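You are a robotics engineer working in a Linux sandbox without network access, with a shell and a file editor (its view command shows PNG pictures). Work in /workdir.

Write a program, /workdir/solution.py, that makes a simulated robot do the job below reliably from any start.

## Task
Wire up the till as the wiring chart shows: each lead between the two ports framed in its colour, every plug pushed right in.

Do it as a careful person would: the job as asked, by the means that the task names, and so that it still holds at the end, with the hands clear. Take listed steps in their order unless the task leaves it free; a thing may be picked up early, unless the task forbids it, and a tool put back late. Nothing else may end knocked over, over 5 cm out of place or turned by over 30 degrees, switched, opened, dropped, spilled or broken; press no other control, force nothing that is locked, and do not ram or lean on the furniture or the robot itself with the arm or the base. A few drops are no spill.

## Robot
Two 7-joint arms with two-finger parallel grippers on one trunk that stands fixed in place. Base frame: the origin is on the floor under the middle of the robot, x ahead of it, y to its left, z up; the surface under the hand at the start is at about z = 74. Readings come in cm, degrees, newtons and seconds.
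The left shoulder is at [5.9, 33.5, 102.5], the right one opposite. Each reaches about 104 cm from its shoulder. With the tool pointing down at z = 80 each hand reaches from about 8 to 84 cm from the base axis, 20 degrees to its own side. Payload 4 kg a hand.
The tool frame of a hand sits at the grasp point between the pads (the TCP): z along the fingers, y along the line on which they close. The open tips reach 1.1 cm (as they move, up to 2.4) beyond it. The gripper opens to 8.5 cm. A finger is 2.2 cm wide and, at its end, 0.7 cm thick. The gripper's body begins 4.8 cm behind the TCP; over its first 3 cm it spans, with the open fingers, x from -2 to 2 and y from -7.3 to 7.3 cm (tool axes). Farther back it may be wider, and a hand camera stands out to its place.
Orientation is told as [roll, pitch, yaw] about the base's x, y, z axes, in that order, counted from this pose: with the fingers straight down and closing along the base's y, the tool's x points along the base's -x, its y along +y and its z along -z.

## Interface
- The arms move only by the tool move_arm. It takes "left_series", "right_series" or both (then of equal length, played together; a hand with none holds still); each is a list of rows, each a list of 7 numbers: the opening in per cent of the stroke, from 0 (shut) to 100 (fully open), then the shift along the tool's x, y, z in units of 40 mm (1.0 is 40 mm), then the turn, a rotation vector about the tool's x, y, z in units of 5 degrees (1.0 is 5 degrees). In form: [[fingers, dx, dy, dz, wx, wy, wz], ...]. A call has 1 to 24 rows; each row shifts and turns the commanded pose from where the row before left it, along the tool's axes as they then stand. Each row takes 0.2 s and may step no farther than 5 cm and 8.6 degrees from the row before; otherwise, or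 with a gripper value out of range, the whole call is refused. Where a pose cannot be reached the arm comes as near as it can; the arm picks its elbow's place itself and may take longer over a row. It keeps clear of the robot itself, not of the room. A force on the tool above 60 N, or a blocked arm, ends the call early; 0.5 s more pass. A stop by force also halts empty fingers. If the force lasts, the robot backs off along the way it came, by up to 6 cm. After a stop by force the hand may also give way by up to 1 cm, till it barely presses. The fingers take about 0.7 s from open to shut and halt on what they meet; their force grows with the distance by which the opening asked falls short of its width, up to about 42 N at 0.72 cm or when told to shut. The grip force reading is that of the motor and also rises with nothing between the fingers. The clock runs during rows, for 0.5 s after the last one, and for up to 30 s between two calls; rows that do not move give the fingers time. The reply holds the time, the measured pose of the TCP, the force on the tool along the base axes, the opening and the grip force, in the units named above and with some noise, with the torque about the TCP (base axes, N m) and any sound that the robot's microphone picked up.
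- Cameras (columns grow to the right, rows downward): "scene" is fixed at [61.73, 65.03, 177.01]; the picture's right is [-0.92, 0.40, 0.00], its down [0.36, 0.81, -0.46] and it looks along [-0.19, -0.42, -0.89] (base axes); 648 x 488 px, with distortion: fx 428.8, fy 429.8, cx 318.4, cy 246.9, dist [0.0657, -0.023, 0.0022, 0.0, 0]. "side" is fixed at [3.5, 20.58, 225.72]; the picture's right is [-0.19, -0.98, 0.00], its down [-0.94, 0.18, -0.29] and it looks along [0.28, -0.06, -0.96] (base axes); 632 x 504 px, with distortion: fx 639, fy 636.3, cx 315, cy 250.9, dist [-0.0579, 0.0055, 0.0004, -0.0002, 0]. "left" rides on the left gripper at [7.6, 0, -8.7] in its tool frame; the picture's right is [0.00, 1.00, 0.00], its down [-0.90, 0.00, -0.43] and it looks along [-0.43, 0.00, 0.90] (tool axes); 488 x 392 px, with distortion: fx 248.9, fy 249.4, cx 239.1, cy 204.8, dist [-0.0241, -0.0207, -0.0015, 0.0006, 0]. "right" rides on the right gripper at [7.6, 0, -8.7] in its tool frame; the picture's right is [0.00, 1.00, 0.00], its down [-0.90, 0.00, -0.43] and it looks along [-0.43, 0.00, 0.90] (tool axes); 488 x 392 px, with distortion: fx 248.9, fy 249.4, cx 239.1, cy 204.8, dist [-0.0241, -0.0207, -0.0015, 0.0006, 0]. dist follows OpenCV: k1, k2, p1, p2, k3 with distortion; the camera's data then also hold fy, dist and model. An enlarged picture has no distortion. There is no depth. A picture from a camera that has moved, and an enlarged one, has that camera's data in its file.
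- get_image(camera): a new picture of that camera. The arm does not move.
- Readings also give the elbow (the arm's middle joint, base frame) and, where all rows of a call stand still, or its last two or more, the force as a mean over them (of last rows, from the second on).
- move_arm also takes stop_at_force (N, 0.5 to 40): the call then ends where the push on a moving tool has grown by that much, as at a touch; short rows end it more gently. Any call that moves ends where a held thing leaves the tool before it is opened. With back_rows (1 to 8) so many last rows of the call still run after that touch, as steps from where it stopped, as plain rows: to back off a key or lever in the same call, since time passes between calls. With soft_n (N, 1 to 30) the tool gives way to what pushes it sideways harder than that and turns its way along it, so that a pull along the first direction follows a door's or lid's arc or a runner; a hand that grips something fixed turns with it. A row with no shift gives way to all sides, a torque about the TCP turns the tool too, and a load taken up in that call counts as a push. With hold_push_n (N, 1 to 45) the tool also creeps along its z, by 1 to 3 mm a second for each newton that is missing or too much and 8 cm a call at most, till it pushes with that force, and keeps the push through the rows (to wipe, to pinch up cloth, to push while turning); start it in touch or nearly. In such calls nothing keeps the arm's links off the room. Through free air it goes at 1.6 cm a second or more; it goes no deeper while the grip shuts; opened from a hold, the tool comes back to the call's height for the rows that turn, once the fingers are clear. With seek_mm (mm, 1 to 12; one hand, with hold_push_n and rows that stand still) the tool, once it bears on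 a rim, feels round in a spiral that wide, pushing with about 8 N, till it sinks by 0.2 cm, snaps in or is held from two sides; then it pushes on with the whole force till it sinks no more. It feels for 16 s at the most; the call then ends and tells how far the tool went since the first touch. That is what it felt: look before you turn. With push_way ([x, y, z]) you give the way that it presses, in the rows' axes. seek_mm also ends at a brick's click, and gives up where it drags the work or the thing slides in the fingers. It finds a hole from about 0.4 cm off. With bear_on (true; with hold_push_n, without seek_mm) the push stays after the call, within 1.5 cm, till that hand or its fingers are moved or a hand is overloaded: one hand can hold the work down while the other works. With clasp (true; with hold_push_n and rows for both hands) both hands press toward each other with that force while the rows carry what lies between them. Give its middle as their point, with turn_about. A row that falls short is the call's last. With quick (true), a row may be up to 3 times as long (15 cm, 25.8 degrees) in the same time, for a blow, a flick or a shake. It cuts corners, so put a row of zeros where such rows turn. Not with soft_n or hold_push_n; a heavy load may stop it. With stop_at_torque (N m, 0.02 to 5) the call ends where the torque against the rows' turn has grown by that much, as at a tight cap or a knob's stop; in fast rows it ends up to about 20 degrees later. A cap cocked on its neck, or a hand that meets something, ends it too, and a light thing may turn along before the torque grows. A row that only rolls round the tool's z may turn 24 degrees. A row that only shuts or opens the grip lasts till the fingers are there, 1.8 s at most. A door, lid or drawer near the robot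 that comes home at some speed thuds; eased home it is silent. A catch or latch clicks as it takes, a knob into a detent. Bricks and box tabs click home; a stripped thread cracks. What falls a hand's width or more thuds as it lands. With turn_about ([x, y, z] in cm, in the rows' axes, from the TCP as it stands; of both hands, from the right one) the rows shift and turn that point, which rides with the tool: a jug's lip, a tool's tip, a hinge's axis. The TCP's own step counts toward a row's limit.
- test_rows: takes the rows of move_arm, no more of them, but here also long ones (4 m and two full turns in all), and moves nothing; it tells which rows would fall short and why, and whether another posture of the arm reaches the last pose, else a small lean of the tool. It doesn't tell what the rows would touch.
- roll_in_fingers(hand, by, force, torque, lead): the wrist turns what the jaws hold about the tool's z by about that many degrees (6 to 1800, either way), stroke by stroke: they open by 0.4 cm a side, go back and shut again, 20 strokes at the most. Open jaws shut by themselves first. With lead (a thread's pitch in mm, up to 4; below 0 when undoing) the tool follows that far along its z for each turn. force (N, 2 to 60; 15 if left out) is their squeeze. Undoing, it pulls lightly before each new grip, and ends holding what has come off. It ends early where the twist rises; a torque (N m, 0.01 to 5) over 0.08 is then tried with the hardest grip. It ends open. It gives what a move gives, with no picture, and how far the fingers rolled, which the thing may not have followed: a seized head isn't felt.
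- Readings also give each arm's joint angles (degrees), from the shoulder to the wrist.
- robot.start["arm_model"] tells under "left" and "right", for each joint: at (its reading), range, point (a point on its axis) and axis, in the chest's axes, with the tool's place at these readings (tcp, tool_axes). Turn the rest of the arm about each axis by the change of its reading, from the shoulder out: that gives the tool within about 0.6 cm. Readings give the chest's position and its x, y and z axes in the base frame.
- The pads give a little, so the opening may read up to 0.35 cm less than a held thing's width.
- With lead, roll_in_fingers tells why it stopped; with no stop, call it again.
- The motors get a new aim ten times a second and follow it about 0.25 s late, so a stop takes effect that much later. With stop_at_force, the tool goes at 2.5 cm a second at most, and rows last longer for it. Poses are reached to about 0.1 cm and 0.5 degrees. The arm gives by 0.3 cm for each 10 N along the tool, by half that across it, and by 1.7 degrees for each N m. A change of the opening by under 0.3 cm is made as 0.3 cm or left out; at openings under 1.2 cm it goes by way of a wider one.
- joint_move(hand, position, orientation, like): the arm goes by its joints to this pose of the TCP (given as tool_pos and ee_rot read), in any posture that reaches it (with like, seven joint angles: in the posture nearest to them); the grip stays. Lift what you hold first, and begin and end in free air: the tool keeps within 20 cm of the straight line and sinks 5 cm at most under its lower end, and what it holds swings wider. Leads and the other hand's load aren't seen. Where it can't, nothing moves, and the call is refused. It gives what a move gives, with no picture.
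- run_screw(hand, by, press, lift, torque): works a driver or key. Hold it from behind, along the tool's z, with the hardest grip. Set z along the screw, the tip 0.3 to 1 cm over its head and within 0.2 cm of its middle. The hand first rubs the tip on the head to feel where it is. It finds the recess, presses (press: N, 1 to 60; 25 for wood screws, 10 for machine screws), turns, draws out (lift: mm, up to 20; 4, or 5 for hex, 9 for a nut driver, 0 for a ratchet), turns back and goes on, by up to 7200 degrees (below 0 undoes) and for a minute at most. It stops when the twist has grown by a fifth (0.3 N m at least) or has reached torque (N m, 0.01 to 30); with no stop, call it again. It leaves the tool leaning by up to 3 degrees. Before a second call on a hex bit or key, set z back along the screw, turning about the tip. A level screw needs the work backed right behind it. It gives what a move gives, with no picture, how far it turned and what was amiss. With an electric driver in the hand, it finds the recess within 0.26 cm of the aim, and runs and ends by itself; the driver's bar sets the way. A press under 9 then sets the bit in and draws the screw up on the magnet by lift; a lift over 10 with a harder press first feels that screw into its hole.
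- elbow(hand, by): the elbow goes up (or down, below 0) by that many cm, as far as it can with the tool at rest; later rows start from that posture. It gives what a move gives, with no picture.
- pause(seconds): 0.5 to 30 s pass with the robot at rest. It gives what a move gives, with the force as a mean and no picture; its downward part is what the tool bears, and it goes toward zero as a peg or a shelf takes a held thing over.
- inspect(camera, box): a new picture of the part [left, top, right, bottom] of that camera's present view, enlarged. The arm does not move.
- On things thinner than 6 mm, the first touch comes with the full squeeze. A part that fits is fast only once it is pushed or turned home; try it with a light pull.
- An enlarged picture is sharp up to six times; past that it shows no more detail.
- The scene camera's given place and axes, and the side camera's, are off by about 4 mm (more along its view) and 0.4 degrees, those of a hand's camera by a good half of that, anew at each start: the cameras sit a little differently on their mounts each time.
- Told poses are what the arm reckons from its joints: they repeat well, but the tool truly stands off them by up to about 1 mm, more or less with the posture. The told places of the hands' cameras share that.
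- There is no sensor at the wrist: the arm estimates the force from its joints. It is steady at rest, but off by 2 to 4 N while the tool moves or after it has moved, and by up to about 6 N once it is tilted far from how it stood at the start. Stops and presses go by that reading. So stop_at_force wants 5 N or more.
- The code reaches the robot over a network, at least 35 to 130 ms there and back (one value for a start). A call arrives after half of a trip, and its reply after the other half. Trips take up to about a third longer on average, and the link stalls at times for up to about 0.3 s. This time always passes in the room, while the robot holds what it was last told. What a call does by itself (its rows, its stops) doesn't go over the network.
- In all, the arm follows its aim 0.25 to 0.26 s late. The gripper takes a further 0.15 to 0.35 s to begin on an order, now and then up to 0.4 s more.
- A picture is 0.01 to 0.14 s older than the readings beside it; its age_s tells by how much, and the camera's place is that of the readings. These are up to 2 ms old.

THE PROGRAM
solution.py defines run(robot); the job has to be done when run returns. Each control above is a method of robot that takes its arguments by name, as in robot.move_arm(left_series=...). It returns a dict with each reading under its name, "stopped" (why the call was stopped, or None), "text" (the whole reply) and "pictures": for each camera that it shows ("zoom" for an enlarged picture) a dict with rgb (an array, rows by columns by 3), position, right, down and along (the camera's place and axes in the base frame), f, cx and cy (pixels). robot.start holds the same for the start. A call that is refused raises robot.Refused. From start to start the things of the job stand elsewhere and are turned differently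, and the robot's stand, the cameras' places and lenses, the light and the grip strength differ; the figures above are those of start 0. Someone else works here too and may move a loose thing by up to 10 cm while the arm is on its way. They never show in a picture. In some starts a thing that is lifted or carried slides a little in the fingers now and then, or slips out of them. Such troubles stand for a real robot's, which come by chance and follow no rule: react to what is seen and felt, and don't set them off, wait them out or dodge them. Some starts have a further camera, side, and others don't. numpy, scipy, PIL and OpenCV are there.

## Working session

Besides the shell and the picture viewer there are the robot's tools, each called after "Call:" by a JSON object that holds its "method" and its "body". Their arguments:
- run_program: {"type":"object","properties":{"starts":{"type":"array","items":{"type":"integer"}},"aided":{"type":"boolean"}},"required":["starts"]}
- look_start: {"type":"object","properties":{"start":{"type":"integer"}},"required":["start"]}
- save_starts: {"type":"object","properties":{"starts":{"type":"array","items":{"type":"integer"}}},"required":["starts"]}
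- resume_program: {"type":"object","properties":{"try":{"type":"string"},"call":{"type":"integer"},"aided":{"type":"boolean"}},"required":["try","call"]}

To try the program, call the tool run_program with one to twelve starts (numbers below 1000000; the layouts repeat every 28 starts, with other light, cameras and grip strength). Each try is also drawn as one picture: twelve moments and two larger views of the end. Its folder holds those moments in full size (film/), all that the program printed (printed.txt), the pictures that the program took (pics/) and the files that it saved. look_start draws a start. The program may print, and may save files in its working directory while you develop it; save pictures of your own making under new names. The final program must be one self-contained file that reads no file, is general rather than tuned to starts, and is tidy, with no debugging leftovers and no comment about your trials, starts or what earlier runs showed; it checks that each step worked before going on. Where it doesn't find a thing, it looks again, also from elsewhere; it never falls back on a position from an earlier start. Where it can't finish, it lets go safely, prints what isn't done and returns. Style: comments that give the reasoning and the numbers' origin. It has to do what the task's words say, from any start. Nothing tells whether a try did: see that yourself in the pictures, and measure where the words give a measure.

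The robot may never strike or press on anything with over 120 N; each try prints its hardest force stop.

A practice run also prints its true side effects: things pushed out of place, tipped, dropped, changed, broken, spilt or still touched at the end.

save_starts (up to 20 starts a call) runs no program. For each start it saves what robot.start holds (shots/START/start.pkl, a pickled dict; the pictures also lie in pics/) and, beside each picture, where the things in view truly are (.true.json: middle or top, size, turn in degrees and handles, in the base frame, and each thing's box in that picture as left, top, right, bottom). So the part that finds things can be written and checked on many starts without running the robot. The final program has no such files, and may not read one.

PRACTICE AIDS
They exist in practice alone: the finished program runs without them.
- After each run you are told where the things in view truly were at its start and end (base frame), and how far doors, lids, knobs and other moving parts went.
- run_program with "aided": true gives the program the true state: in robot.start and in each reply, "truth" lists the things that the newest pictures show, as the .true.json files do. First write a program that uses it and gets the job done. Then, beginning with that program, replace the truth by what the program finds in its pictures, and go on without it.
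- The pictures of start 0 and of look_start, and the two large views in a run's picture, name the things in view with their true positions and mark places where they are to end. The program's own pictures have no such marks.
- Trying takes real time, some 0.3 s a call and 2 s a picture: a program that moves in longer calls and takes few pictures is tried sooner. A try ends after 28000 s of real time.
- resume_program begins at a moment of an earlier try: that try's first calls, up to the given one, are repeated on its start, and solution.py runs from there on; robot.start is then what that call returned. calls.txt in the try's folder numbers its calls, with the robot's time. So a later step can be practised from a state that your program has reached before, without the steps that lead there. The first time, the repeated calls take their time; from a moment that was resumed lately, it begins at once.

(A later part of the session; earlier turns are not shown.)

```bash
cd /workdir && ls && wc -l src/*.py && cat src/a_vision.py
```

```text
__pycache__
an.py
build.sh
ed.py
exp.sh
exps
kin.py
lg.py
lib0.py
log.txt
lp.py
meas.py
meas2.py
meas3.py
mkheld.py
mont.py
o1.py
o2.py
o3.py
o4.py
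o5.py
o6.py
o7.py
ortho.py
pics
pk.py
ps.py
ps2.py
r1.py
runs
sh.py
shots
solution.py
solution_v2a.py
src
src_v1
src_v2
src_v3a
src_v3b
src_v3c
start0
sv.py
t1.py
t2.py
t3.py
t4.py
t5.py
t6.py
t7.py
t8.py
t9.py
undef.py
v1.py
view
  637 src/a_vision.py
  194 src/b_hand.py
  290 src/c_bench.py
  642 src/d_job.py
   87 src/z_dev.py
 1850 total
"""Wire up the till: five leads, ten plugs, each into a port framed in its colour.

Lengths are in cm, angles in degrees and forces in N; places are in the base frame.
"""
from contextlib import suppress
from dataclasses import dataclass
from itertools import product

import cv2
import numpy as np
from scipy import ndimage
from scipy.spatial.transform import Rotation

# ---------------------------------------------------------------- the things


@dataclass(frozen=True)
class Kind:
    """A lead's plug and the socket that takes it."""
    width: float    # of the plug's body, as it lies
    height: float
    tip: float      # length of the metal part
    socket: tuple   # half width and half height of the grey line round the socket
    round: bool


# Sizes of the parts, measured in enlarged pictures.
KINDS = {
    'white': Kind(1.3, 1.3, 1.0, (0.355, 0.355), True),
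    'red': Kind(1.2, 1.2, 1.4, (0.255, 0.255), True),
    'green': Kind(1.8, 1.1, 0.9, (0.69, 0.315), False),
    'blue': Kind(1.7, 1.4, 1.3, (0.68, 0.49), False),
    'yellow': Kind(1.8, 1.1, 0.9, (0.69, 0.315), False),
}
BODY = 3.2          # length of every plug's body
ROUNDING = 0.2      # radius of its edges
SLEEVE = 1.0        # length of the cone between body and cord
FRAME = (1.4, 1.1)  # half width and half height of a port's frame, to the middle of the line
PORT_HEIGHT = 4.0   # of every socket's middle over the table
PORT_PITCH = 5.5    # between the till's ports
UP = np.array([0.0, 0.0, 1.0])


def turned(roll, pitch, yaw):
    return Rotation.from_euler('xyz', [roll, pitch, yaw], degrees=True).as_matrix()


def heading(yaw):
    return np.array([np.cos(np.radians(yaw)), np.sin(np.radians(yaw)), 0.0])


def wrapped(angle):
    return (angle + 180.0) % 360.0 - 180.0


def yaw_of(way):
    return np.degrees(np.arctan2(way[1], way[0]))


def backed(pose, by, up=0.0):
    """The pose drawn back along its own heading, and raised."""
    return pose + np.r_[up * UP - by * heading(pose[5]), 0, 0, 0]


def placed(pose, points):
    """Points of a thing in the base frame; a pose is [x, y, z, roll, pitch, yaw]."""
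    return np.asarray(points) @ turned(*pose[3:]).T + pose[:3]


# ---------------------------------------------------------------- pictures


class View:
    """A picture with its camera. `shift` corrects the camera's told place."""

    def __init__(self, picture, shift=0.0):
        self.rgb = np.asarray(picture['rgb'], np.float32)
        self.origin = np.asarray(picture['position'], float) + shift
        self.axes = np.array([picture['right'], picture['down'], picture['along']], float)
        self.focal = np.array([picture['f'], picture.get('fy', picture['f'])], float)
        self.centre = np.array([picture['cx'], picture['cy']], float)
        self.dist = picture.get('dist')

    def project(self, points):
        """Pixels of points; those behind the camera or far aside get -1000."""
        local = (np.asarray(points) - self.origin) @ self.axes.T
        depth = np.maximum(local[..., 2], 1e-3)
        x, y = local[..., 0] / depth, local[..., 1] / depth
        r2 = x * x + y * y
        if self.dist is not None:
            k1, k2, p1, p2 = self.dist[:4]
            gain = 1 + k1 * r2 + k2 * r2 * r2
            x, y = (x * gain + 2 * p1 * x * y + p2 * (r2 + 2 * x * x),
                    y * gain + 2 * p2 * x * y + p1 * (r2 + 2 * y * y))
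        pixels = np.stack([x, y], -1) * self.focal + self.centre
        # The lens model folds back on itself well outside the picture's corners.
        return np.where((r2 < 2.5)[..., None], pixels, -1000.0)

    def scale(self, points):
        """Pixels to the cm at these points."""
        return self.focal[0] / ((np.asarray(points) - self.origin) @ self.axes[2])

    def shows(self, pixels, margin=1):
        rows, columns = self.rgb.shape[:2]
        u, v = pixels[..., 0], pixels[..., 1]
        return (u >= margin) & (u < columns - 1 - margin) & (v >= margin) & (v < rows - 1 - margin)


def read(image, pixels):
    """The image's values at fractional pixels, 0 outside it."""
    return ndimage.map_coordinates(image, [pixels[..., 1], pixels[..., 0]], order=1)


def fit(view, pose, slack, outline, locate, reaches):
    """Move a thing's pose till its outline lies on what the picture shows.

    outline(pose) gives points of the thing, the way across the line at each (in the picture)
    and how far out from the point the line lies. locate(pixels, ways, scales, reach) tells by
    how many pixels the line is really off, or nan. `slack` tells how far each of the pose's six
    numbers is likely to be off; 0 holds it. Returns the pose and, for each point, whether it
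    was found within 0.04 cm of its place.
    """
    prior, slack = np.array(pose, float), np.asarray(slack, float)
    pose, free = prior.copy(), np.flatnonzero(slack)
    for reach in reaches:
        points, ways, radii = outline(pose)
        scales = view.scale(placed(pose, points))
        pixels = view.project(placed(pose, points)) + ways * (radii * scales)[:, None]
        offsets = locate(pixels, ways, scales, reach)
        found = np.isfinite(offsets) & view.shows(pixels, 2)
        seen = (pixels * ways).sum(1) + np.where(found, offsets, 0.0)

        def misses(trial):
            there = placed(trial, points)
            return (seen - (view.project(there) * ways).sum(1)) / scales - radii * view.scale(there) / scales

        for step in range(8):
            miss = misses(pose)
            slope = np.stack([(miss - misses(pose + 1e-3 * np.eye(6)[i])) / 1e-3 for i in free], 1)
            # Cauchy weights, narrowed step by step, so that stray edges lose their say.
            width = max(0.02, reach * 0.6 ** step)
            weight = found / (1 + (miss / width) ** 2) / 0.04 ** 2
            pull = slack[free] ** -2.0
            pose[free] += np.linalg.solve(slope.T @ (slope * weight[:, None]) + np.diag(pull),
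                                          slope.T @ (weight * miss) + pull * (prior - pose)[free])
    return pose, found & (np.abs(misses(pose)) < 0.04)


def across(view, pose, points, tangents):
    """Unit vectors in the picture, square to the lines through these points."""
    run = view.project(placed(pose, points + 0.01 * tangents)) - view.project(placed(pose, points))
    return run[:, ::-1] * [1, -1] / (np.linalg.norm(run, axis=1, keepdims=True) + 1e-9)


def peaks(response, least):
    """A `locate` for fit(): the middle of the strongest response(pixels, ways, scales) in reach."""
    def locate(pixels, ways, scales, reach):
        ticks = np.arange(-reach - 0.15, reach + 0.151, 0.01)
        steps = ticks * scales[:, None]
        profile = response(pixels[:, None] + steps[..., None] * ways[:, None], ways[:, None], scales[:, None])
        best = np.where(np.abs(ticks) <= reach, profile, -np.inf).argmax(1)[:, None]
        top = np.take_along_axis(profile, best, 1)
        over = profile - top / 2
        dips = np.cumsum(over <= 0, 1)
        hump = np.maximum(over, 0) * (dips == np.take_along_axis(dips, best, 1)) + 1e-12
        return np.where(top[:, 0] > least, (hump * steps).sum(1) / hump.sum(1), np.nan)
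    return locate


def falling(image):
    """Response to an edge where the image falls, going outward."""
    smooth = cv2.GaussianBlur(image, (0, 0), 1.0)
    return lambda pixels, ways, scales: read(smooth, pixels - ways) - read(smooth, pixels + ways)


def ridge(image, scale):
    """Response to a light line up to 0.2 cm wide: how far it stands over both its sides."""
    smooth = cv2.GaussianBlur(image, (0, 0), max(0.5, 0.045 * scale))

    def response(pixels, ways, scales):
        aside = ways * np.maximum(0.17 * scales, 2.0)[..., None]
        left, middle, right = (read(smooth, pixels + k * aside) for k in (-1, 0, 1))
        return middle - np.maximum(left, right)
    return response


# ---------------------------------------------------------------- colours


def table_colour(view, table):
    """The table's colour in this picture: most of what lies short of the devices is table."""
    x, y = np.meshgrid(np.arange(-4.0, 14.0, 0.5), np.arange(-20.0, 20.0, 0.5))
    pixels = view.project(np.stack([x + view.origin[0], y + view.origin[1], 0 * x + table], -1))
    u, v = pixels[view.shows(pixels)].astype(int).T
    colours = view.rgb[v, u]
    return np.median(colours[colours[:, 1] > 0.6 * np.percentile(colours[:, 1], 80)], axis=0)


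def tints(rgb, white):
    """Red and blue over green, as logarithms, against a reference colour.

    Taking them against the table's colour cancels the camera's colour cast and exposure.
    The 8 keeps the grain of dark pixels from passing for colour.
    """
    logs = np.log((rgb + 8.0) / (white + 8.0))
    return logs[..., 0] - logs[..., 1], logs[..., 2] - logs[..., 1]


def lead_colours(view, white):
    """For each lead, an image that is about 1 where a pixel has its colour and 0 elsewhere.

    Tints of the leads against the table (red, blue): white -0.08, 0.17; red 0.84, 0.13;
    green -0.91, -0.27; blue -0.48, 0.71; yellow 0.08, -1.0.
    """
    rgb = cv2.GaussianBlur(view.rgb, (0, 0), 0.8)
    # The lamp's sheen tints the table a third as much as the white lead, so each pixel is set
    # against the bare table around it; `white` stands in where there is none.
    bare = ((np.hypot(*tints(rgb, white)) < 0.11) & ((rgb / white).max(-1) > 0.55)).astype(np.float32)[..., None]
    white = (cv2.blur(rgb * bare, (61, 61)) + 0.02 * white) / (cv2.blur(bare, (61, 61))[..., None] + 0.02)
    red, blue = tints(rgb, white)
    light = (rgb / white).max(-1)
    scores = {
        'white': np.minimum((blue - 0.3 * red) / 0.19, (light - 0.45) / 0.4),
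        'red': red / 0.84,
        'green': (-red - 1.2 * np.maximum(blue, 0)) / 0.9,
        'blue': np.minimum(-red / 0.4, blue / 0.75),
        'yellow': -blue - 0.5 * np.maximum(-red, 0),
    }
    coloured = np.max([scores[c] for c in scores if c != 'white'], axis=0)
    scores['white'] = np.minimum(scores['white'], 2.0 - 4.0 * ndimage.maximum_filter(coloured, 3))
    return {colour: np.clip(score, 0, 1).astype(np.float32) for colour, score in scores.items()}


class Sight:
    """A hand's picture, sorted into the leads' colours."""

    def __init__(self, view, white):
        self.view, self.masks = view, lead_colours(view, white)

    def sees(self, points):
        """Whether points are in the picture and above the finger tips, which begin 4 degrees under its axis."""
        local = (points - self.view.origin) @ self.view.axes.T
        return self.view.shows(self.view.project(points), 3) & (local[..., 1] < 0.07 * local[..., 2])

    def amount(self, colours, points):
        """How strongly any of these colours shows at each point."""
        pixels = self.view.project(points)
        return np.max([read(self.masks[colour], pixels) for colour in colours], axis=0)


class Overview:
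    """Several sights, read as one."""

    def __init__(self, sights):
        self.sights = sights

    def sees(self, points):
        return np.any([sight.sees(points) for sight in self.sights], axis=0)

    def amount(self, colours, points):
        """As a Sight's, each point taken from the nearest camera that sees it."""
        ranges = np.array([np.where(sight.sees(points), np.linalg.norm(points - sight.view.origin, axis=-1), np.inf)
                           for sight in self.sights])
        amounts = np.array([sight.amount(colours, points) for sight in self.sights]) * np.isfinite(ranges)
        return np.take_along_axis(amounts, ranges.argmin(0)[None], 0)[0]


def other_than(colour):
    """The other leads' colours. A blue lead's blurred rim looks white, so there white is left out."""
    return [other for other in KINDS if other != colour and (colour, other) != ('blue', 'white')]


# ---------------------------------------------------------------- ports
# A port's pose: its middle on the device's face, with x pointing into the device.


def rectangle(half_width, half_height, count):
    """Points and tangents on the four sides, `count` to a side, corners left out."""
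    t = np.linspace(-0.75, 0.75, count)
    zero, one = 0 * t, 0 * t + 1
    points = [np.stack([zero, t * half_width, s * one * half_height], 1) for s in (1, -1)]
    points += [np.stack([zero, s * one * half_width, t * half_height], 1) for s in (1, -1)]
    return np.concatenate(points), np.repeat([[0.0, 1.0, 0.0], [0.0, 0.0, 1.0]], 2 * count, axis=0)


def socket_line(kind):
    if not kind.round:
        return rectangle(*kind.socket, 8)
    angle = np.linspace(0, 2 * np.pi, 32, endpoint=False)
    cos, sin = np.cos(angle), np.sin(angle)
    return kind.socket[0] * np.stack([0 * cos, cos, sin], 1), np.stack([0 * cos, -sin, cos], 1)


def edge_on(view, pose):
    """Whether a face is seen within 12 degrees of edge on, where any one line can pass for a frame."""
    line = pose[:3] - view.origin
    return line @ heading(pose[5]) < 0.2 * np.linalg.norm(line)


def line_match(view, response, pose, lines, shifts):
    """How well each point of the lines lies on a light line, for each shift of the pose."""
    points, tangents = lines
    there = placed(pose, points)
    ways = across(view, pose, points, tangents)
    return np.maximum(response(view.project(there + shifts[:, None]), ways, view.scale(there)), 0)


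def frame_colour(view, pose, white):
    """The colour of a frame, from what its line adds to the face around it."""
    def mean(grow):
        pixels = view.project(placed(pose, rectangle(FRAME[0] + grow, FRAME[1] + grow, 8)[0]))
        return np.median([read(view.rgb[..., c], pixels) for c in range(3)], axis=1)
    added = np.maximum(mean(0.0) - 0.7 * mean(-0.35), 0) / white
    typical = {'white': (1, 1.1, 1.3), 'red': (1, 0.15, 0.1), 'green': (0.2, 1, 0.45),
               'blue': (0.05, 0.3, 1), 'yellow': (1, 0.85, 0)}
    return max(typical, key=lambda c: added @ typical[c] / np.linalg.norm(typical[c]))


def find_frames(view, table, white, x_range, y_range):
    """Rough poses and scores of the port frames in a region, the clearest first.

    All ports are at one height, so a frame is tried at each place on that level, at several
    turns. Its score is that of its weakest side, which lettering and keys can't fake.
    """
    value = view.rgb.max(-1) / white.max()
    x, y = np.meshgrid(np.arange(*x_range, 0.15), np.arange(*y_range, 0.1), indexing='ij')
    places = np.stack([x, y, 0 * x + table + PORT_HEIGHT], -1)
< truncated lines 389-417 >
... and bottom, which is
    what shows between the fingers. Without a kind, the frame alone is used.
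    """
    points, tangents = rectangle(*FRAME, 12)
    if part < 1:
        points, tangents = points[:24] * [1, part, 1], tangents[:24]
    if kind:
        points, tangents = (np.concatenate(pair) for pair in zip((points, tangents), socket_line(kind)))
    value = view.rgb.max(-1)
    value = value / (np.median(read(value, view.project(placed(pose, points)))) + 30)
    response = ridge(value, view.scale(pose[:3]))
    depth, side = np.meshgrid(np.arange(-search[0], search[0], 0.06), np.arange(-search[1], search[1], 0.04))
    shifts = np.stack([depth.ravel(), side.ravel(), 0 * side.ravel()], 1) @ turned(*pose[3:]).T
    match = np.sqrt(line_match(view, response, pose, (points, tangents), shifts)).mean(1)
    start = pose + np.r_[shifts[match.argmax()], 0, 0, 0]

    pose, seen = fit(view, start, slack, lambda p: (points, across(view, p, points, tangents), np.zeros(len(points))),
                     peaks(response, 0.04), (0.25, 0.12, 0.08))
    return pose, 0.0 if edge_on(view, pose) else seen.mean()


# ---------------------------------------------------------------- fingers

CHECK_OPENING = 50  # per cent, at which the fingers serve as a target for the camera
PAD = 1.1           # half a finger's width
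TIP_FLAT = 0.88     # half the width of its end, between the rounded corners
TIP_AT_CHECK = 2.33 # of the finger tips beyond the TCP at that opening


def camera_error(view, tool, gap):
    """How far a hand's camera sits from its told place, in the tool's axes, or None.

    The fingers are where the joints say, so whatever shift puts their outline on the picture is
    the camera's. Their inner faces and tips stand dark against the table.
    """
    t = np.linspace(0, 1, 10)[:, None]
    points, tangents = [], []
    for side in (1, -1):
        y = side * gap / 2
        for start, end in (([TIP_FLAT, y + side * 0.55, TIP_AT_CHECK], [TIP_FLAT, y + side * 0.15, TIP_AT_CHECK]),
                           ([0.5, y, TIP_AT_CHECK], [-0.4, y, TIP_AT_CHECK]),
                           ([-PAD, y, TIP_AT_CHECK - 0.8], [-PAD, y, TIP_AT_CHECK - 2.2])):
            points.append(start + t * np.subtract(end, start))
            tangents.append(0 * t + side * np.subtract(start, end))
    points, tangents = np.concatenate(points), np.concatenate(tangents)
    ways = across(view, tool, points, tangents)
    darkness = -np.log(view.rgb[..., 0] + 40)
    edge = falling(darkness)
    # The mount is off by a few mm, which is many pixels here: try a grid first.
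    grid = np.mgrid[-0.7:0.71:0.05, -0.7:0.71:0.05, -0.6:0.61:0.15].reshape(3, -1).T @ view.axes
    pixels = view.project(placed(tool, points) + grid[:, None])
    contrast = read(darkness, pixels - 4 * ways) - read(darkness, pixels + 4 * ways)
    start = tool + np.r_[grid[np.clip(contrast, 0, 0.25).mean(1).argmax()], 0, 0, 0]
    pose, seen = fit(view, start, (1, 1, 1, 0, 0, 0), lambda p: (points, ways, np.zeros(len(points))),
                     peaks(edge, 0.04), (0.15, 0.08))
    if seen.reshape(6, -1).mean(1).min() < 0.3 or seen.mean() < 0.6:
        return None
    return (tool - pose)[:3] @ turned(*tool[3:])


# ---------------------------------------------------------------- plugs
# A plug's pose: the middle of its body's front, with x along the tip.


def flat(along, aside):
    """A grid of points in a plug's middle plane."""
    return np.array([[x, y, 0.0] for x in along for y in aside])


def find_plugs(sight, colour, table, places):
    """Rough poses and scores of the plugs lying at any of these places, the clearest first.

    A plug is a block of its colour with none of it on either side, and a cord at one end only.
    """
    view, kind, mask = sight.view, KINDS[colour], sight.masks[colour]
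    places = np.c_[places, np.full(len(places), table + kind.height / 2)]
    thick = cv2.GaussianBlur(mask, (0, 0), 0.25 * view.focal[0] / (view.origin[2] - table))
    places = places[(read(thick, view.project(places)) > 0.5) & sight.sees(places)]
    if not len(places):
        return []
    length = np.linspace(-1.3, 1.3, 6)
    parts = (flat(length, (-0.33 * kind.width, 0, 0.33 * kind.width)),
             flat(length, (-kind.width / 2 - 0.55, kind.width / 2 + 0.55)),
             flat((-2.1, -2.5, -2.9, -3.3), (0,)),
             flat((2.3, 2.8, 3.3), (0,)))
    yaws = np.arange(-180, 180, 6.0)
    scores = []
    for yaw in yaws:
        body, flanks, cord, ahead = (read(mask, view.project(places[:, None] + part @ turned(0, 0, yaw).T)).mean(1)
                                     for part in parts)
        scores.append((body - 0.6 * flanks + 0.25 * (cord - ahead)) * (body > 0.55))
    best, turn = np.max(scores, 0), yaws[np.argmax(scores, 0)]
    found = []
    while best.max() > 0.6:
        i = best.argmax()
        axes = turned(0, 0, turn[i])
        # Metal tips and the rims of blue things are tinted like the white lead, but darker.
        body, flanks = (read(view.rgb[..., 0], view.project(places[i] + part @ axes.T)) for part in parts[:2])
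        if colour != 'white' or np.percentile(body, 70) > 0.85 * np.median(flanks):
            # Where other things lie about the plug, only following the cord tells its front from its rear.
            ways = [backed(np.r_[places[i], 0, 0, wrapped(turn[i] + flip)], -BODY / 2) for flip in (0, 180)]
            cords = [sight.amount([colour], trace_cord(sight, colour, way, table, 5.0)).sum() for way in ways]
            found.append((ways[int(cords[1] > cords[0] + 1.0)], best[i]))
        apart = np.abs((places - places[i]) @ axes)
        best[(apart[:, 0] < 4.0) & (apart[:, 1] < kind.width * 0.9)] = 0
    return found


def plug_corners(kind):
    """Centres of the eight balls whose hull is the plug's body."""
    y, z = kind.width / 2 - ROUNDING, kind.height / 2 - ROUNDING
    return np.array([[x, sy * y, sz * z] for x in (-ROUNDING, ROUNDING - BODY) for sy in (1, -1) for sz in (1, -1)])


def plug_outline(view, pose, kind):
    """Points along the silhouette of a plug's body and sleeve, as fit() wants them."""
    corners = plug_corners(kind)
    pixels = view.project(placed(pose, corners))
    ring = cv2.convexHull(pixels.astype(np.float32), returnPoints=False).ravel()
    points, tangents = [], []
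    for a, b in zip(corners[ring], corners[np.roll(ring, -1)]):
        count = max(2, int(np.linalg.norm(b - a) / 0.12))
        points.append(a + np.linspace(0, 1, count)[:, None] * (b - a))
        tangents.append(np.tile(b - a, (count, 1)))
    points, tangents = np.concatenate(points), np.concatenate(tangents)
    # The sleeve covers the middle of the rear edge.
    keep = (points[:, 0] > 0.3 - BODY) | (np.abs(points[:, 1]) > 0.45)
    points, tangents = points[keep], tangents[keep]
    ways = across(view, pose, points, tangents)
    ways *= np.sign(((view.project(placed(pose, points)) - pixels.mean(0)) * ways).sum(1))[:, None]
    # The sleeve narrows from 0.8 to 0.55 cm, and its end is a step down to the cord.
    back = np.linspace(0.6, 0.9, 4)
    axis = np.tile(flat(-BODY - back * SLEEVE, (0,)), (2, 1))
    sides = across(view, pose, axis, np.repeat([[1.0, 0, 0], [-1.0, 0, 0]], len(back), axis=0))
    return (np.concatenate([points, axis]), np.concatenate([ways, sides]),
            np.concatenate([np.full(len(points), ROUNDING), np.tile(0.4 - 0.125 * back, 2)]))


def fit_plug(sight, colour, pose, slack, reaches=(0.4, 0.2, 0.1)):
    """A plug's exact pose from its silhouette, and the share of the silhouette that fits."""
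    pose, seen = fit(sight.view, pose, slack, lambda p: plug_outline(sight.view, p, KINDS[colour]),
                     peaks(falling(sight.masks[colour]), 0.08), reaches)
    return pose, seen.mean()


def front_edge(sight, colour, pose):
    """How far ahead of this pose a held plug's top really ends, within 0.7 cm.

    It is where the colour first fades, going forward; the frame beyond has the same colour.
    The search begins clear of the pads, whose shadow hides a white plug's colour.
    """
    kind, along = KINDS[colour], np.arange(-0.9, 0.7, 0.04)
    lanes = flat(along, (-0.3 * kind.width, 0.3 * kind.width)) + kind.height / 2 * UP
    profile = sight.amount([colour], placed(pose, lanes)).reshape(-1, 2).mean(1)
    top = profile[along < -0.3].argmax()
    faded = along[top:][profile[top:] < 0.6 * profile[top]]
    return faded[0] if len(faded) and profile[top] > 0.4 else 0.0


def standing_plugs(sight, colour, white, port, reach):
    """Rough poses of the plugs that stand out from a dark face within reach of a port's pose."""
    places = backed(port, BODY / 2)[:2] + np.mgrid[-reach:reach:0.12, -reach:reach:0.12].reshape(2, -1).T
    face = flat((0.6, 0.9, 1.2), (-0.8, -0.4, 0.4, 0.8))
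    return [pose for pose, _ in find_plugs(sight, colour, port[2] - KINDS[colour].height / 2, places)
            if abs(pose[5]) < 60
            and np.median(read(sight.view.rgb[..., 0], sight.view.project(placed(pose, face)))) < 0.5 * white[0]]


# ---------------------------------------------------------------- cords

CORD = 0.4          # its thickness
CORD_LENGTH = 48.0  # from sleeve to sleeve
CORD_STEP = 0.5     # between the points of a traced cord


def trace_cord(sight, colour, plug, table, most=CORD_LENGTH):
    """Points along the cord from a plug's sleeve on, as far as it shows.

    Many guesses creep along at once. Each gains on the lead's colour, holds its own under
    another cord and loses on bare table and in bends.
    """
    bends = np.radians([-16, -9, -4, 0, 4, 9, 16])
    starts = placed(plug, flat([-BODY - SLEEVE], (-0.3, 0, 0.3)))
    paths, angles, scores = starts[:, None], np.full(3, np.radians(plug[5] + 180)), np.zeros(3)
    best, best_score = paths[1], 0.0
    for length in np.arange(CORD_STEP, most, CORD_STEP):
        angle = (angles[:, None] + bends).ravel()
        parent = np.repeat(np.arange(len(paths)), len(bends))
        points = paths[parent, -1] + CORD_STEP * np.stack([np.cos(angle), np.sin(angle), 0 * angle], 1)
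        # From a seated plug the cord sinks to the table within 12 cm.
        points[:, 2] = table + CORD / 2 + (plug[2] - table - CORD / 2) * np.cos(np.pi / 2 * min(length / 12, 1)) ** 2
        shown = np.maximum(sight.amount([colour], points) - 0.2, 0.15 * sight.amount(other_than(colour), points) - 0.2)
        score = scores[parent] + np.where(sight.sees(points), shown, -0.2) - np.tile(2 * bends ** 2, len(paths))
        order = np.argsort(-score)
        cells = np.round(np.c_[points[order, :2] / 0.15, angle[order] / 0.1])
        keep = order[np.sort(np.unique(cells, axis=0, return_index=True)[1])][:120]
        paths, angles, scores = np.concatenate([paths[parent[keep]], points[keep, None]], 1), angle[keep], score[keep]
        if scores[0] > best_score:
            best, best_score = paths[0], scores[0]
        elif scores[0] < best_score - 2.5:
            break
    return best


def lying_over(sight, colour, plug, cord):
    """For each lead that lies across a plug's sleeve or traced cord, the lengths along the cord at which it does.

    The upper cord's colour runs unbroken over the whole width of the lower one.
    """
    sleeve = np.arange(0, SLEEVE, CORD_STEP)
    line = np.r_[placed(plug, flat(-BODY - sleeve, (0,))), cord]
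    steps = np.arange(0, len(line) - 1, 0.2)
    points = np.stack([np.interp(steps, np.arange(len(line)), column) for column in line.T], 1)
    aside = np.cross(UP, np.gradient(points, axis=0)) / (0.2 * CORD_STEP)
    lanes = points + np.array([-0.2, -0.1, 0, 0.1, 0.2])[:, None, None] * aside
    own = sight.amount([colour], lanes)
    over = {other: (sight.amount([other], lanes) - own).min(0) for other in other_than(colour)}
    return {other: CORD_STEP * steps[lead > 0.15] - SLEEVE for other, lead in over.items() if (lead > 0.15).any()}


def find_cord(sight, colour, pose):
    """The straight piece of cord nearest to a pose on it, or None."""
    piece = flat(np.linspace(-1.5, 1.5, 13), (-0.17, 0, 0.17))
    aside = np.arange(-2.5, 2.5, 0.04)
    shifts = flat([0], aside) @ turned(*pose[3:]).T
    yaws = pose[5] + np.arange(-30, 31, 3)
    scores = np.array([sight.amount([colour], placed(np.r_[pose[:5], yaw], piece) + shifts[:, None]).mean(1)
                       for yaw in yaws])
    scores = ndimage.gaussian_filter(scores, (1, 2)) - 0.05 * np.abs(aside)
    i, j = np.unravel_index(scores.argmax(), scores.shape)
    return np.r_[pose[:3] + shifts[j], 0, 0, yaws[i]] if scores[i, j] > 0.35 else None


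def turning(cord):
    """By how much a traced cord turns to the left in all."""
    run = np.diff(cord, axis=0)
    return np.degrees(np.diff(np.unwrap(np.arctan2(run[:, 1], run[:, 0]))).sum())


# ---------------------------------------------------------------- room for the fingers

CROWDED = 0.015  # a cord right across the fingers' room takes up 0.15 of it


def finger_room(back, width):
    """Points in the room that open fingers need, `back` behind a pose on a lead of this width.

    That is a strip on each side, as high as a cord may hang, and what lies between the strips.
    """
    along = -back + np.arange(-1.3, 1.31, 0.1)
    aside = width / 2 + np.arange(0.1, 1.31, 0.1)
    strips = [flat(along, np.r_[aside, -aside]) + height * UP for height in (-0.2, 1.0, 2.2)]
    return np.concatenate(strips + [flat(along, np.arange(-0.5, 0.51, 0.1) * width) + 0.4 * UP])


def wedge_room(back, aside):
    """Points in the room that shut fingers need to come down to the top of a plug, or beside it."""
    column = flat(-back + np.arange(-1.2, 1.21, 0.1), aside + np.arange(-0.9, 0.91, 0.1))
    return np.concatenate([column + height * UP for height in (0.9, 1.8, 2.7)])


def crowding(sight, colours, pose, room):
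    """The share of a room that leads of these colours take up."""
    return np.mean(sight.amount(colours, placed(pose, room)) > 0.5) if colours else 0.0


def close_crowding(sight, colour, pose, room, width):
    """The same for all leads. Seen from close behind, a lead's own colour well to its side is a loop of its cord."""
    outer = room[np.abs(room[:, 1]) > width / 2 + 0.45]
    own = crowding(sight, [colour], pose, outer) * len(outer) / len(room) if len(outer) else 0.0
    return crowding(sight, other_than(colour), pose, room) + own


def covered(sight, colour, pose, back):
    """The share of a held plug's top, between the pads, that another lead hides."""
    kind = KINDS[colour]
    along = np.arange(max(-back - 1.0, 0.3 - BODY), 1.0 - back, 0.1)
    points = placed(pose, flat(along, np.linspace(-0.35, 0.35, 9) * kind.width) + kind.height / 2 * UP)
    # Sheen can pass for white, so a white cord counts only where the plug's own colour is gone.
    coloured = sight.amount([other for other in other_than(colour) if other != 'white'], points) > 0.5
    white = (sight.amount(['white'], points) > 0.4) & (sight.amount([colour], points) < 0.25)
    return np.mean(coloured | white)
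```

```bash
cd /workdir && sed -n 318,356p src/a_vision.py; cat src/b_hand.py
```

```text
def find_frames(view, table, white, x_range, y_range):
    """Rough poses and scores of the port frames in a region, the clearest first.

    All ports are at one height, so a frame is tried at each place on that level, at several
    turns. Its score is that of its weakest side, which lettering and keys can't fake.
    """
    value = view.rgb.max(-1) / white.max()
    x, y = np.meshgrid(np.arange(*x_range, 0.15), np.arange(*y_range, 0.1), indexing='ij')
    places = np.stack([x, y, 0 * x + table + PORT_HEIGHT], -1)
    pixels = view.project(places)
    # A frame stands on a dark face, and the lightest pixel near its middle is on its line.
    dark = read(cv2.blur(value, (9, 9)), pixels) < 0.55
    best, turn = np.zeros(x.shape), np.zeros(x.shape)
    for strip in np.array_split(np.arange(x.shape[1]), max(1, x.shape[1] // 60)):
        where = np.zeros(x.shape, bool)
        where[:, strip] = (dark & view.shows(pixels, 5))[:, strip]
        if not where.any():
            continue
        middle = places[where].mean(0)
        response = ridge(value, view.scale(middle))
        for yaw in range(-40, 41, 8):
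            if edge_on(view, np.r_[middle, 0, 0, yaw]):
                continue
            match = line_match(view, response, np.r_[middle, 0, 0, yaw], rectangle(*FRAME, 4), places[where] - middle)
            score = np.sqrt(match).reshape(-1, 4, 4).mean(2).min(1)
            turn[where] = np.where(score > best[where], yaw, turn[where])
            best[where] = np.maximum(score, best[where])
    # Frames are 3 cm wide, so two of them are never nearer than that.
    tops = (best == ndimage.maximum_filter(best, (41, 55))) & (best > 0.08)
    order = np.argsort(-best[tops])
    return [(np.r_[place, 0, 0, yaw], score) for place, yaw, score
            in zip(places[tops][order], turn[tops][order], best[tops][order])]


def fit_port(view, pose, kind, slack, part=1.0, search=(0.6, 0.5)):
    """A port's exact pose from an enlarged picture, and the share of its lines that was seen.

    `part` below 1 uses the socket and only the middle of the frame's top and bottom, which is


# ---------------------------------------------------------------- the hands

FINGERS_DOWN = np.diag([-1.0, 1.0, -1.0])
STROKE = 8.55  # cm at an opening of 100 per cent
# Elbow up, wrist clear of its limits: the posture in which the whole table top is in reach.
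HOME_JOINTS = [-10, 20, -10, 80, 5, 85, 150]


class Trouble(Exception):
    """A step didn't work; the caller looks again and tries anew."""


@dataclass
class Tool:
    """A pose of the TCP."""
    place: np.ndarray
    axes: np.ndarray

    @classmethod
    def at(cls, place, pitch, yaw):
        """Fingers down, leaning forward by -pitch, the hand's front facing along yaw."""
        return cls(np.array(place, float), turned(0, pitch, yaw) @ FINGERS_DOWN)

    def shifted(self, by):
        return Tool(self.place + by, self.axes)

    def at_height(self, z):
        return self.shifted((z - self.place[2]) * UP)

    def pose(self):
        return np.r_[self.place, Rotation.from_matrix(self.axes).as_euler('xyz', degrees=True)]

    def turn_to(self, other):
        """Rotation vector in degrees, in this tool's axes."""
        return Rotation.from_matrix(self.axes.T @ other.axes).as_rotvec(degrees=True)

    def row_to(self, other, opening):
        shift = (other.place - self.place) @ self.axes
        return [float(v) for v in (opening, *(shift / 4.0), *(self.turn_to(other) / 5.0))]


def hand_outline(gap):
    """Points on the hand's outer edges in the tool's axes, measured in one hand's picture of the other."""
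    y = gap / 2
    profile = np.array([[1.1, y + 0.7, 2.4], [1.1, y + 1.3, 1.8], [1.3, y + 1.3, -1.4], [1.4, y + 2.9, -2.0],
                        [1.9, 6.7, -6.8], [3.6, 3.7, -10.0], [3.6, 3.7, -20.0]])
    edge = np.concatenate([np.linspace(a, b, 5) for a, b in zip(profile, profile[1:])])
    fittings = np.array([[-5.2, 1.8, -8.2], [-5.2, 1.8, -11.7], [8.8, 1.5, -8.2], [9.8, 1.5, -10.2]])
    half = np.r_[edge, edge * [-1, 1, 1], fittings]
    return np.r_[half, half * [1, -1, 1]]


class Hand:
    """One arm with its gripper and camera."""

    def __init__(self, robot, name):
        self.robot, self.name = robot, name
        self.side = 1 if name == 'left' else -1
        self.opening = 100.0
        self.take(robot.start)
        # Rows add to the commanded pose, which under load isn't the measured one, so it is kept here.
        self.aim = self.tool
        self.lens = robot.start['pictures'][name]
        first = View(self.lens)
        self.mount = (first.origin - self.tool.place) @ self.tool.axes
        self.mount_axes = first.axes @ self.tool.axes
        self.mount_error = np.zeros(3)
        # The statement's figure, till the ports have given the height as this camera sees it.
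        self.table = 74.0
        self.white = table_colour(first, self.table)

    def take(self, reply):
        self.tool = Tool(np.array(reply[self.name + '_tool_pos'], float),
                         turned(*reply[self.name + '_ee_rot']) @ FINGERS_DOWN)
        self.force = np.array(reply[self.name + '_force'], float)
        self.gap = reply[self.name + '_finger_gap']
        self.heard = ' '.join(line for line in reply['text'].splitlines() if line.startswith('heard'))
        self.stopped = reply['stopped']
        self.slipped = 'left the tool' in str(self.stopped)

    def send(self, rows, **options):
        self.take(self.robot.move_arm(**{self.name + '_series': rows}, **options))

    def move(self, *targets, step=4.0, rest=0, loaded=False, **options):
        """Go through the targets in straight lines, `step` cm to a row, and `rest` rows more.

        Raises Trouble where the arm is stopped or, unless it is `loaded`, falls short.
        """
        rows, here = [], self.aim
        for target in targets:
            start, turn = here, here.turn_to(target)
            count = int(np.ceil(max(np.linalg.norm(target.place - start.place) / step,
                                    np.linalg.norm(turn) / min(8.0, 3.0 * step), 1e-3)))
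            for share in np.arange(1, count + 1) / count:
                there = Tool(start.place + share * (target.place - start.place),
                             start.axes @ Rotation.from_rotvec(share * turn, degrees=True).as_matrix())
                rows.append(here.row_to(there, self.opening))
                here = there
        rows += [here.row_to(here, self.opening)] * rest
        for first in range(0, len(rows), 24):
            self.send(rows[first:first + 24], **options)
            if self.stopped:
                self.aim = self.tool
                raise Trouble(f'the {self.name} arm stopped: {self.stopped}')
        self.aim = here
        if not loaded and (np.linalg.norm(self.tool.place - here.place) > 1.0
                           or np.linalg.norm(self.tool.turn_to(here)) > 3.0):
            self.aim = self.tool
            raise Trouble(f'the {self.name} arm fell short')

    def feel(self, *targets):
        """Move, but stop where something resists.

        The reading jumps by up to 4 N as the arm moves, so a stop at 6 N counts only if the
        next one follows within 3 cm.
        """
        for target in targets:
            stops = []
            while True:
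                try:
                    self.move(target, step=2.0, stop_at_force=6.0)
                    break
                except Trouble:
                    if self.slipped or not self.stopped or any(
                            np.linalg.norm(self.tool.place - stop) < 3.0 for stop in stops):
                        raise
                    stops.append(self.tool.place)

    def ease(self):
        """Take the load off the arm."""
        with suppress(Trouble):
            self.move(self.tool, step=0.5, rest=1, loaded=True)

    def settle(self, target, within):
        """Make up for the joints' friction, which leaves the tool up to 0.1 cm off its aim."""
        for _ in range(4):
            miss, turn = target.place - self.tool.place, self.tool.turn_to(target)
            if np.linalg.norm(miss) < within and np.linalg.norm(turn) < 0.5:
                break
            axes = self.aim.axes @ Rotation.from_rotvec(0.7 * turn, degrees=True).as_matrix()
            self.move(Tool(self.aim.place + 0.7 * miss, axes), rest=1)

    def open_to(self, gap):
        self.opening = float(np.clip(100 * gap / STROKE, 0, 100))
        self.send([self.aim.row_to(self.aim, self.opening)])

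    def reaches(self, *targets):
        """Whether straight moves through the targets, from where the tool is, stay in reach."""
        poses = (self.aim,) + targets
        rows = [a.row_to(b, self.opening) for a, b in zip(poses, poses[1:])]
        try:
            return 'fall short' not in self.robot.test_rows(**{self.name + '_series': rows})['text']
        except self.robot.Refused:
            return False

    def swing(self, target, like):
        """Go by the joints, into the posture nearest to `like`; False if the robot won't."""
        angles = Rotation.from_matrix(target.axes @ FINGERS_DOWN).as_euler('xyz', degrees=True)
        try:
            self.take(self.robot.joint_move(hand=self.name, position=target.place.tolist(),
                                            orientation=angles.tolist(), like=list(like)))
        except self.robot.Refused:
            return False
        self.aim = self.tool
        return not self.stopped

    def view(self, picture):
        """A View of this hand's picture, which also tells where the tool stood."""
        told = View(picture)
        axes = Rotation.from_matrix(told.axes.T @ self.mount_axes).as_matrix()
        view = View(picture, axes @ self.mount_error)
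        view.tool = Tool(told.origin - axes @ self.mount, axes)
        return view

    def look(self):
        return self.view(self.robot.get_image(camera=self.name)['pictures'][self.name])

    def pixel_of(self, point):
        right, down, along = self.mount_axes @ self.tool.axes.T
        origin = self.tool.place + self.tool.axes @ (self.mount + self.mount_error)
        return View(dict(self.lens, position=origin, right=right, down=down, along=along)).project(point)

    def zoom(self, point, times):
        """An enlarged picture round a point, or as nearly so as the camera's view allows."""
        size = np.array(self.lens['rgb'].shape[1::-1])
        half = size / (2 * times)
        middle = np.clip(self.pixel_of(point), half, size - half)
        box = [int(v) for v in (*(middle - half), *(middle + half))]
        return self.view(self.robot.inspect(camera=self.name, box=box)['pictures']['zoom'])

    def sight(self, point, times):
        return Sight(self.zoom(point, times), self.white)
```

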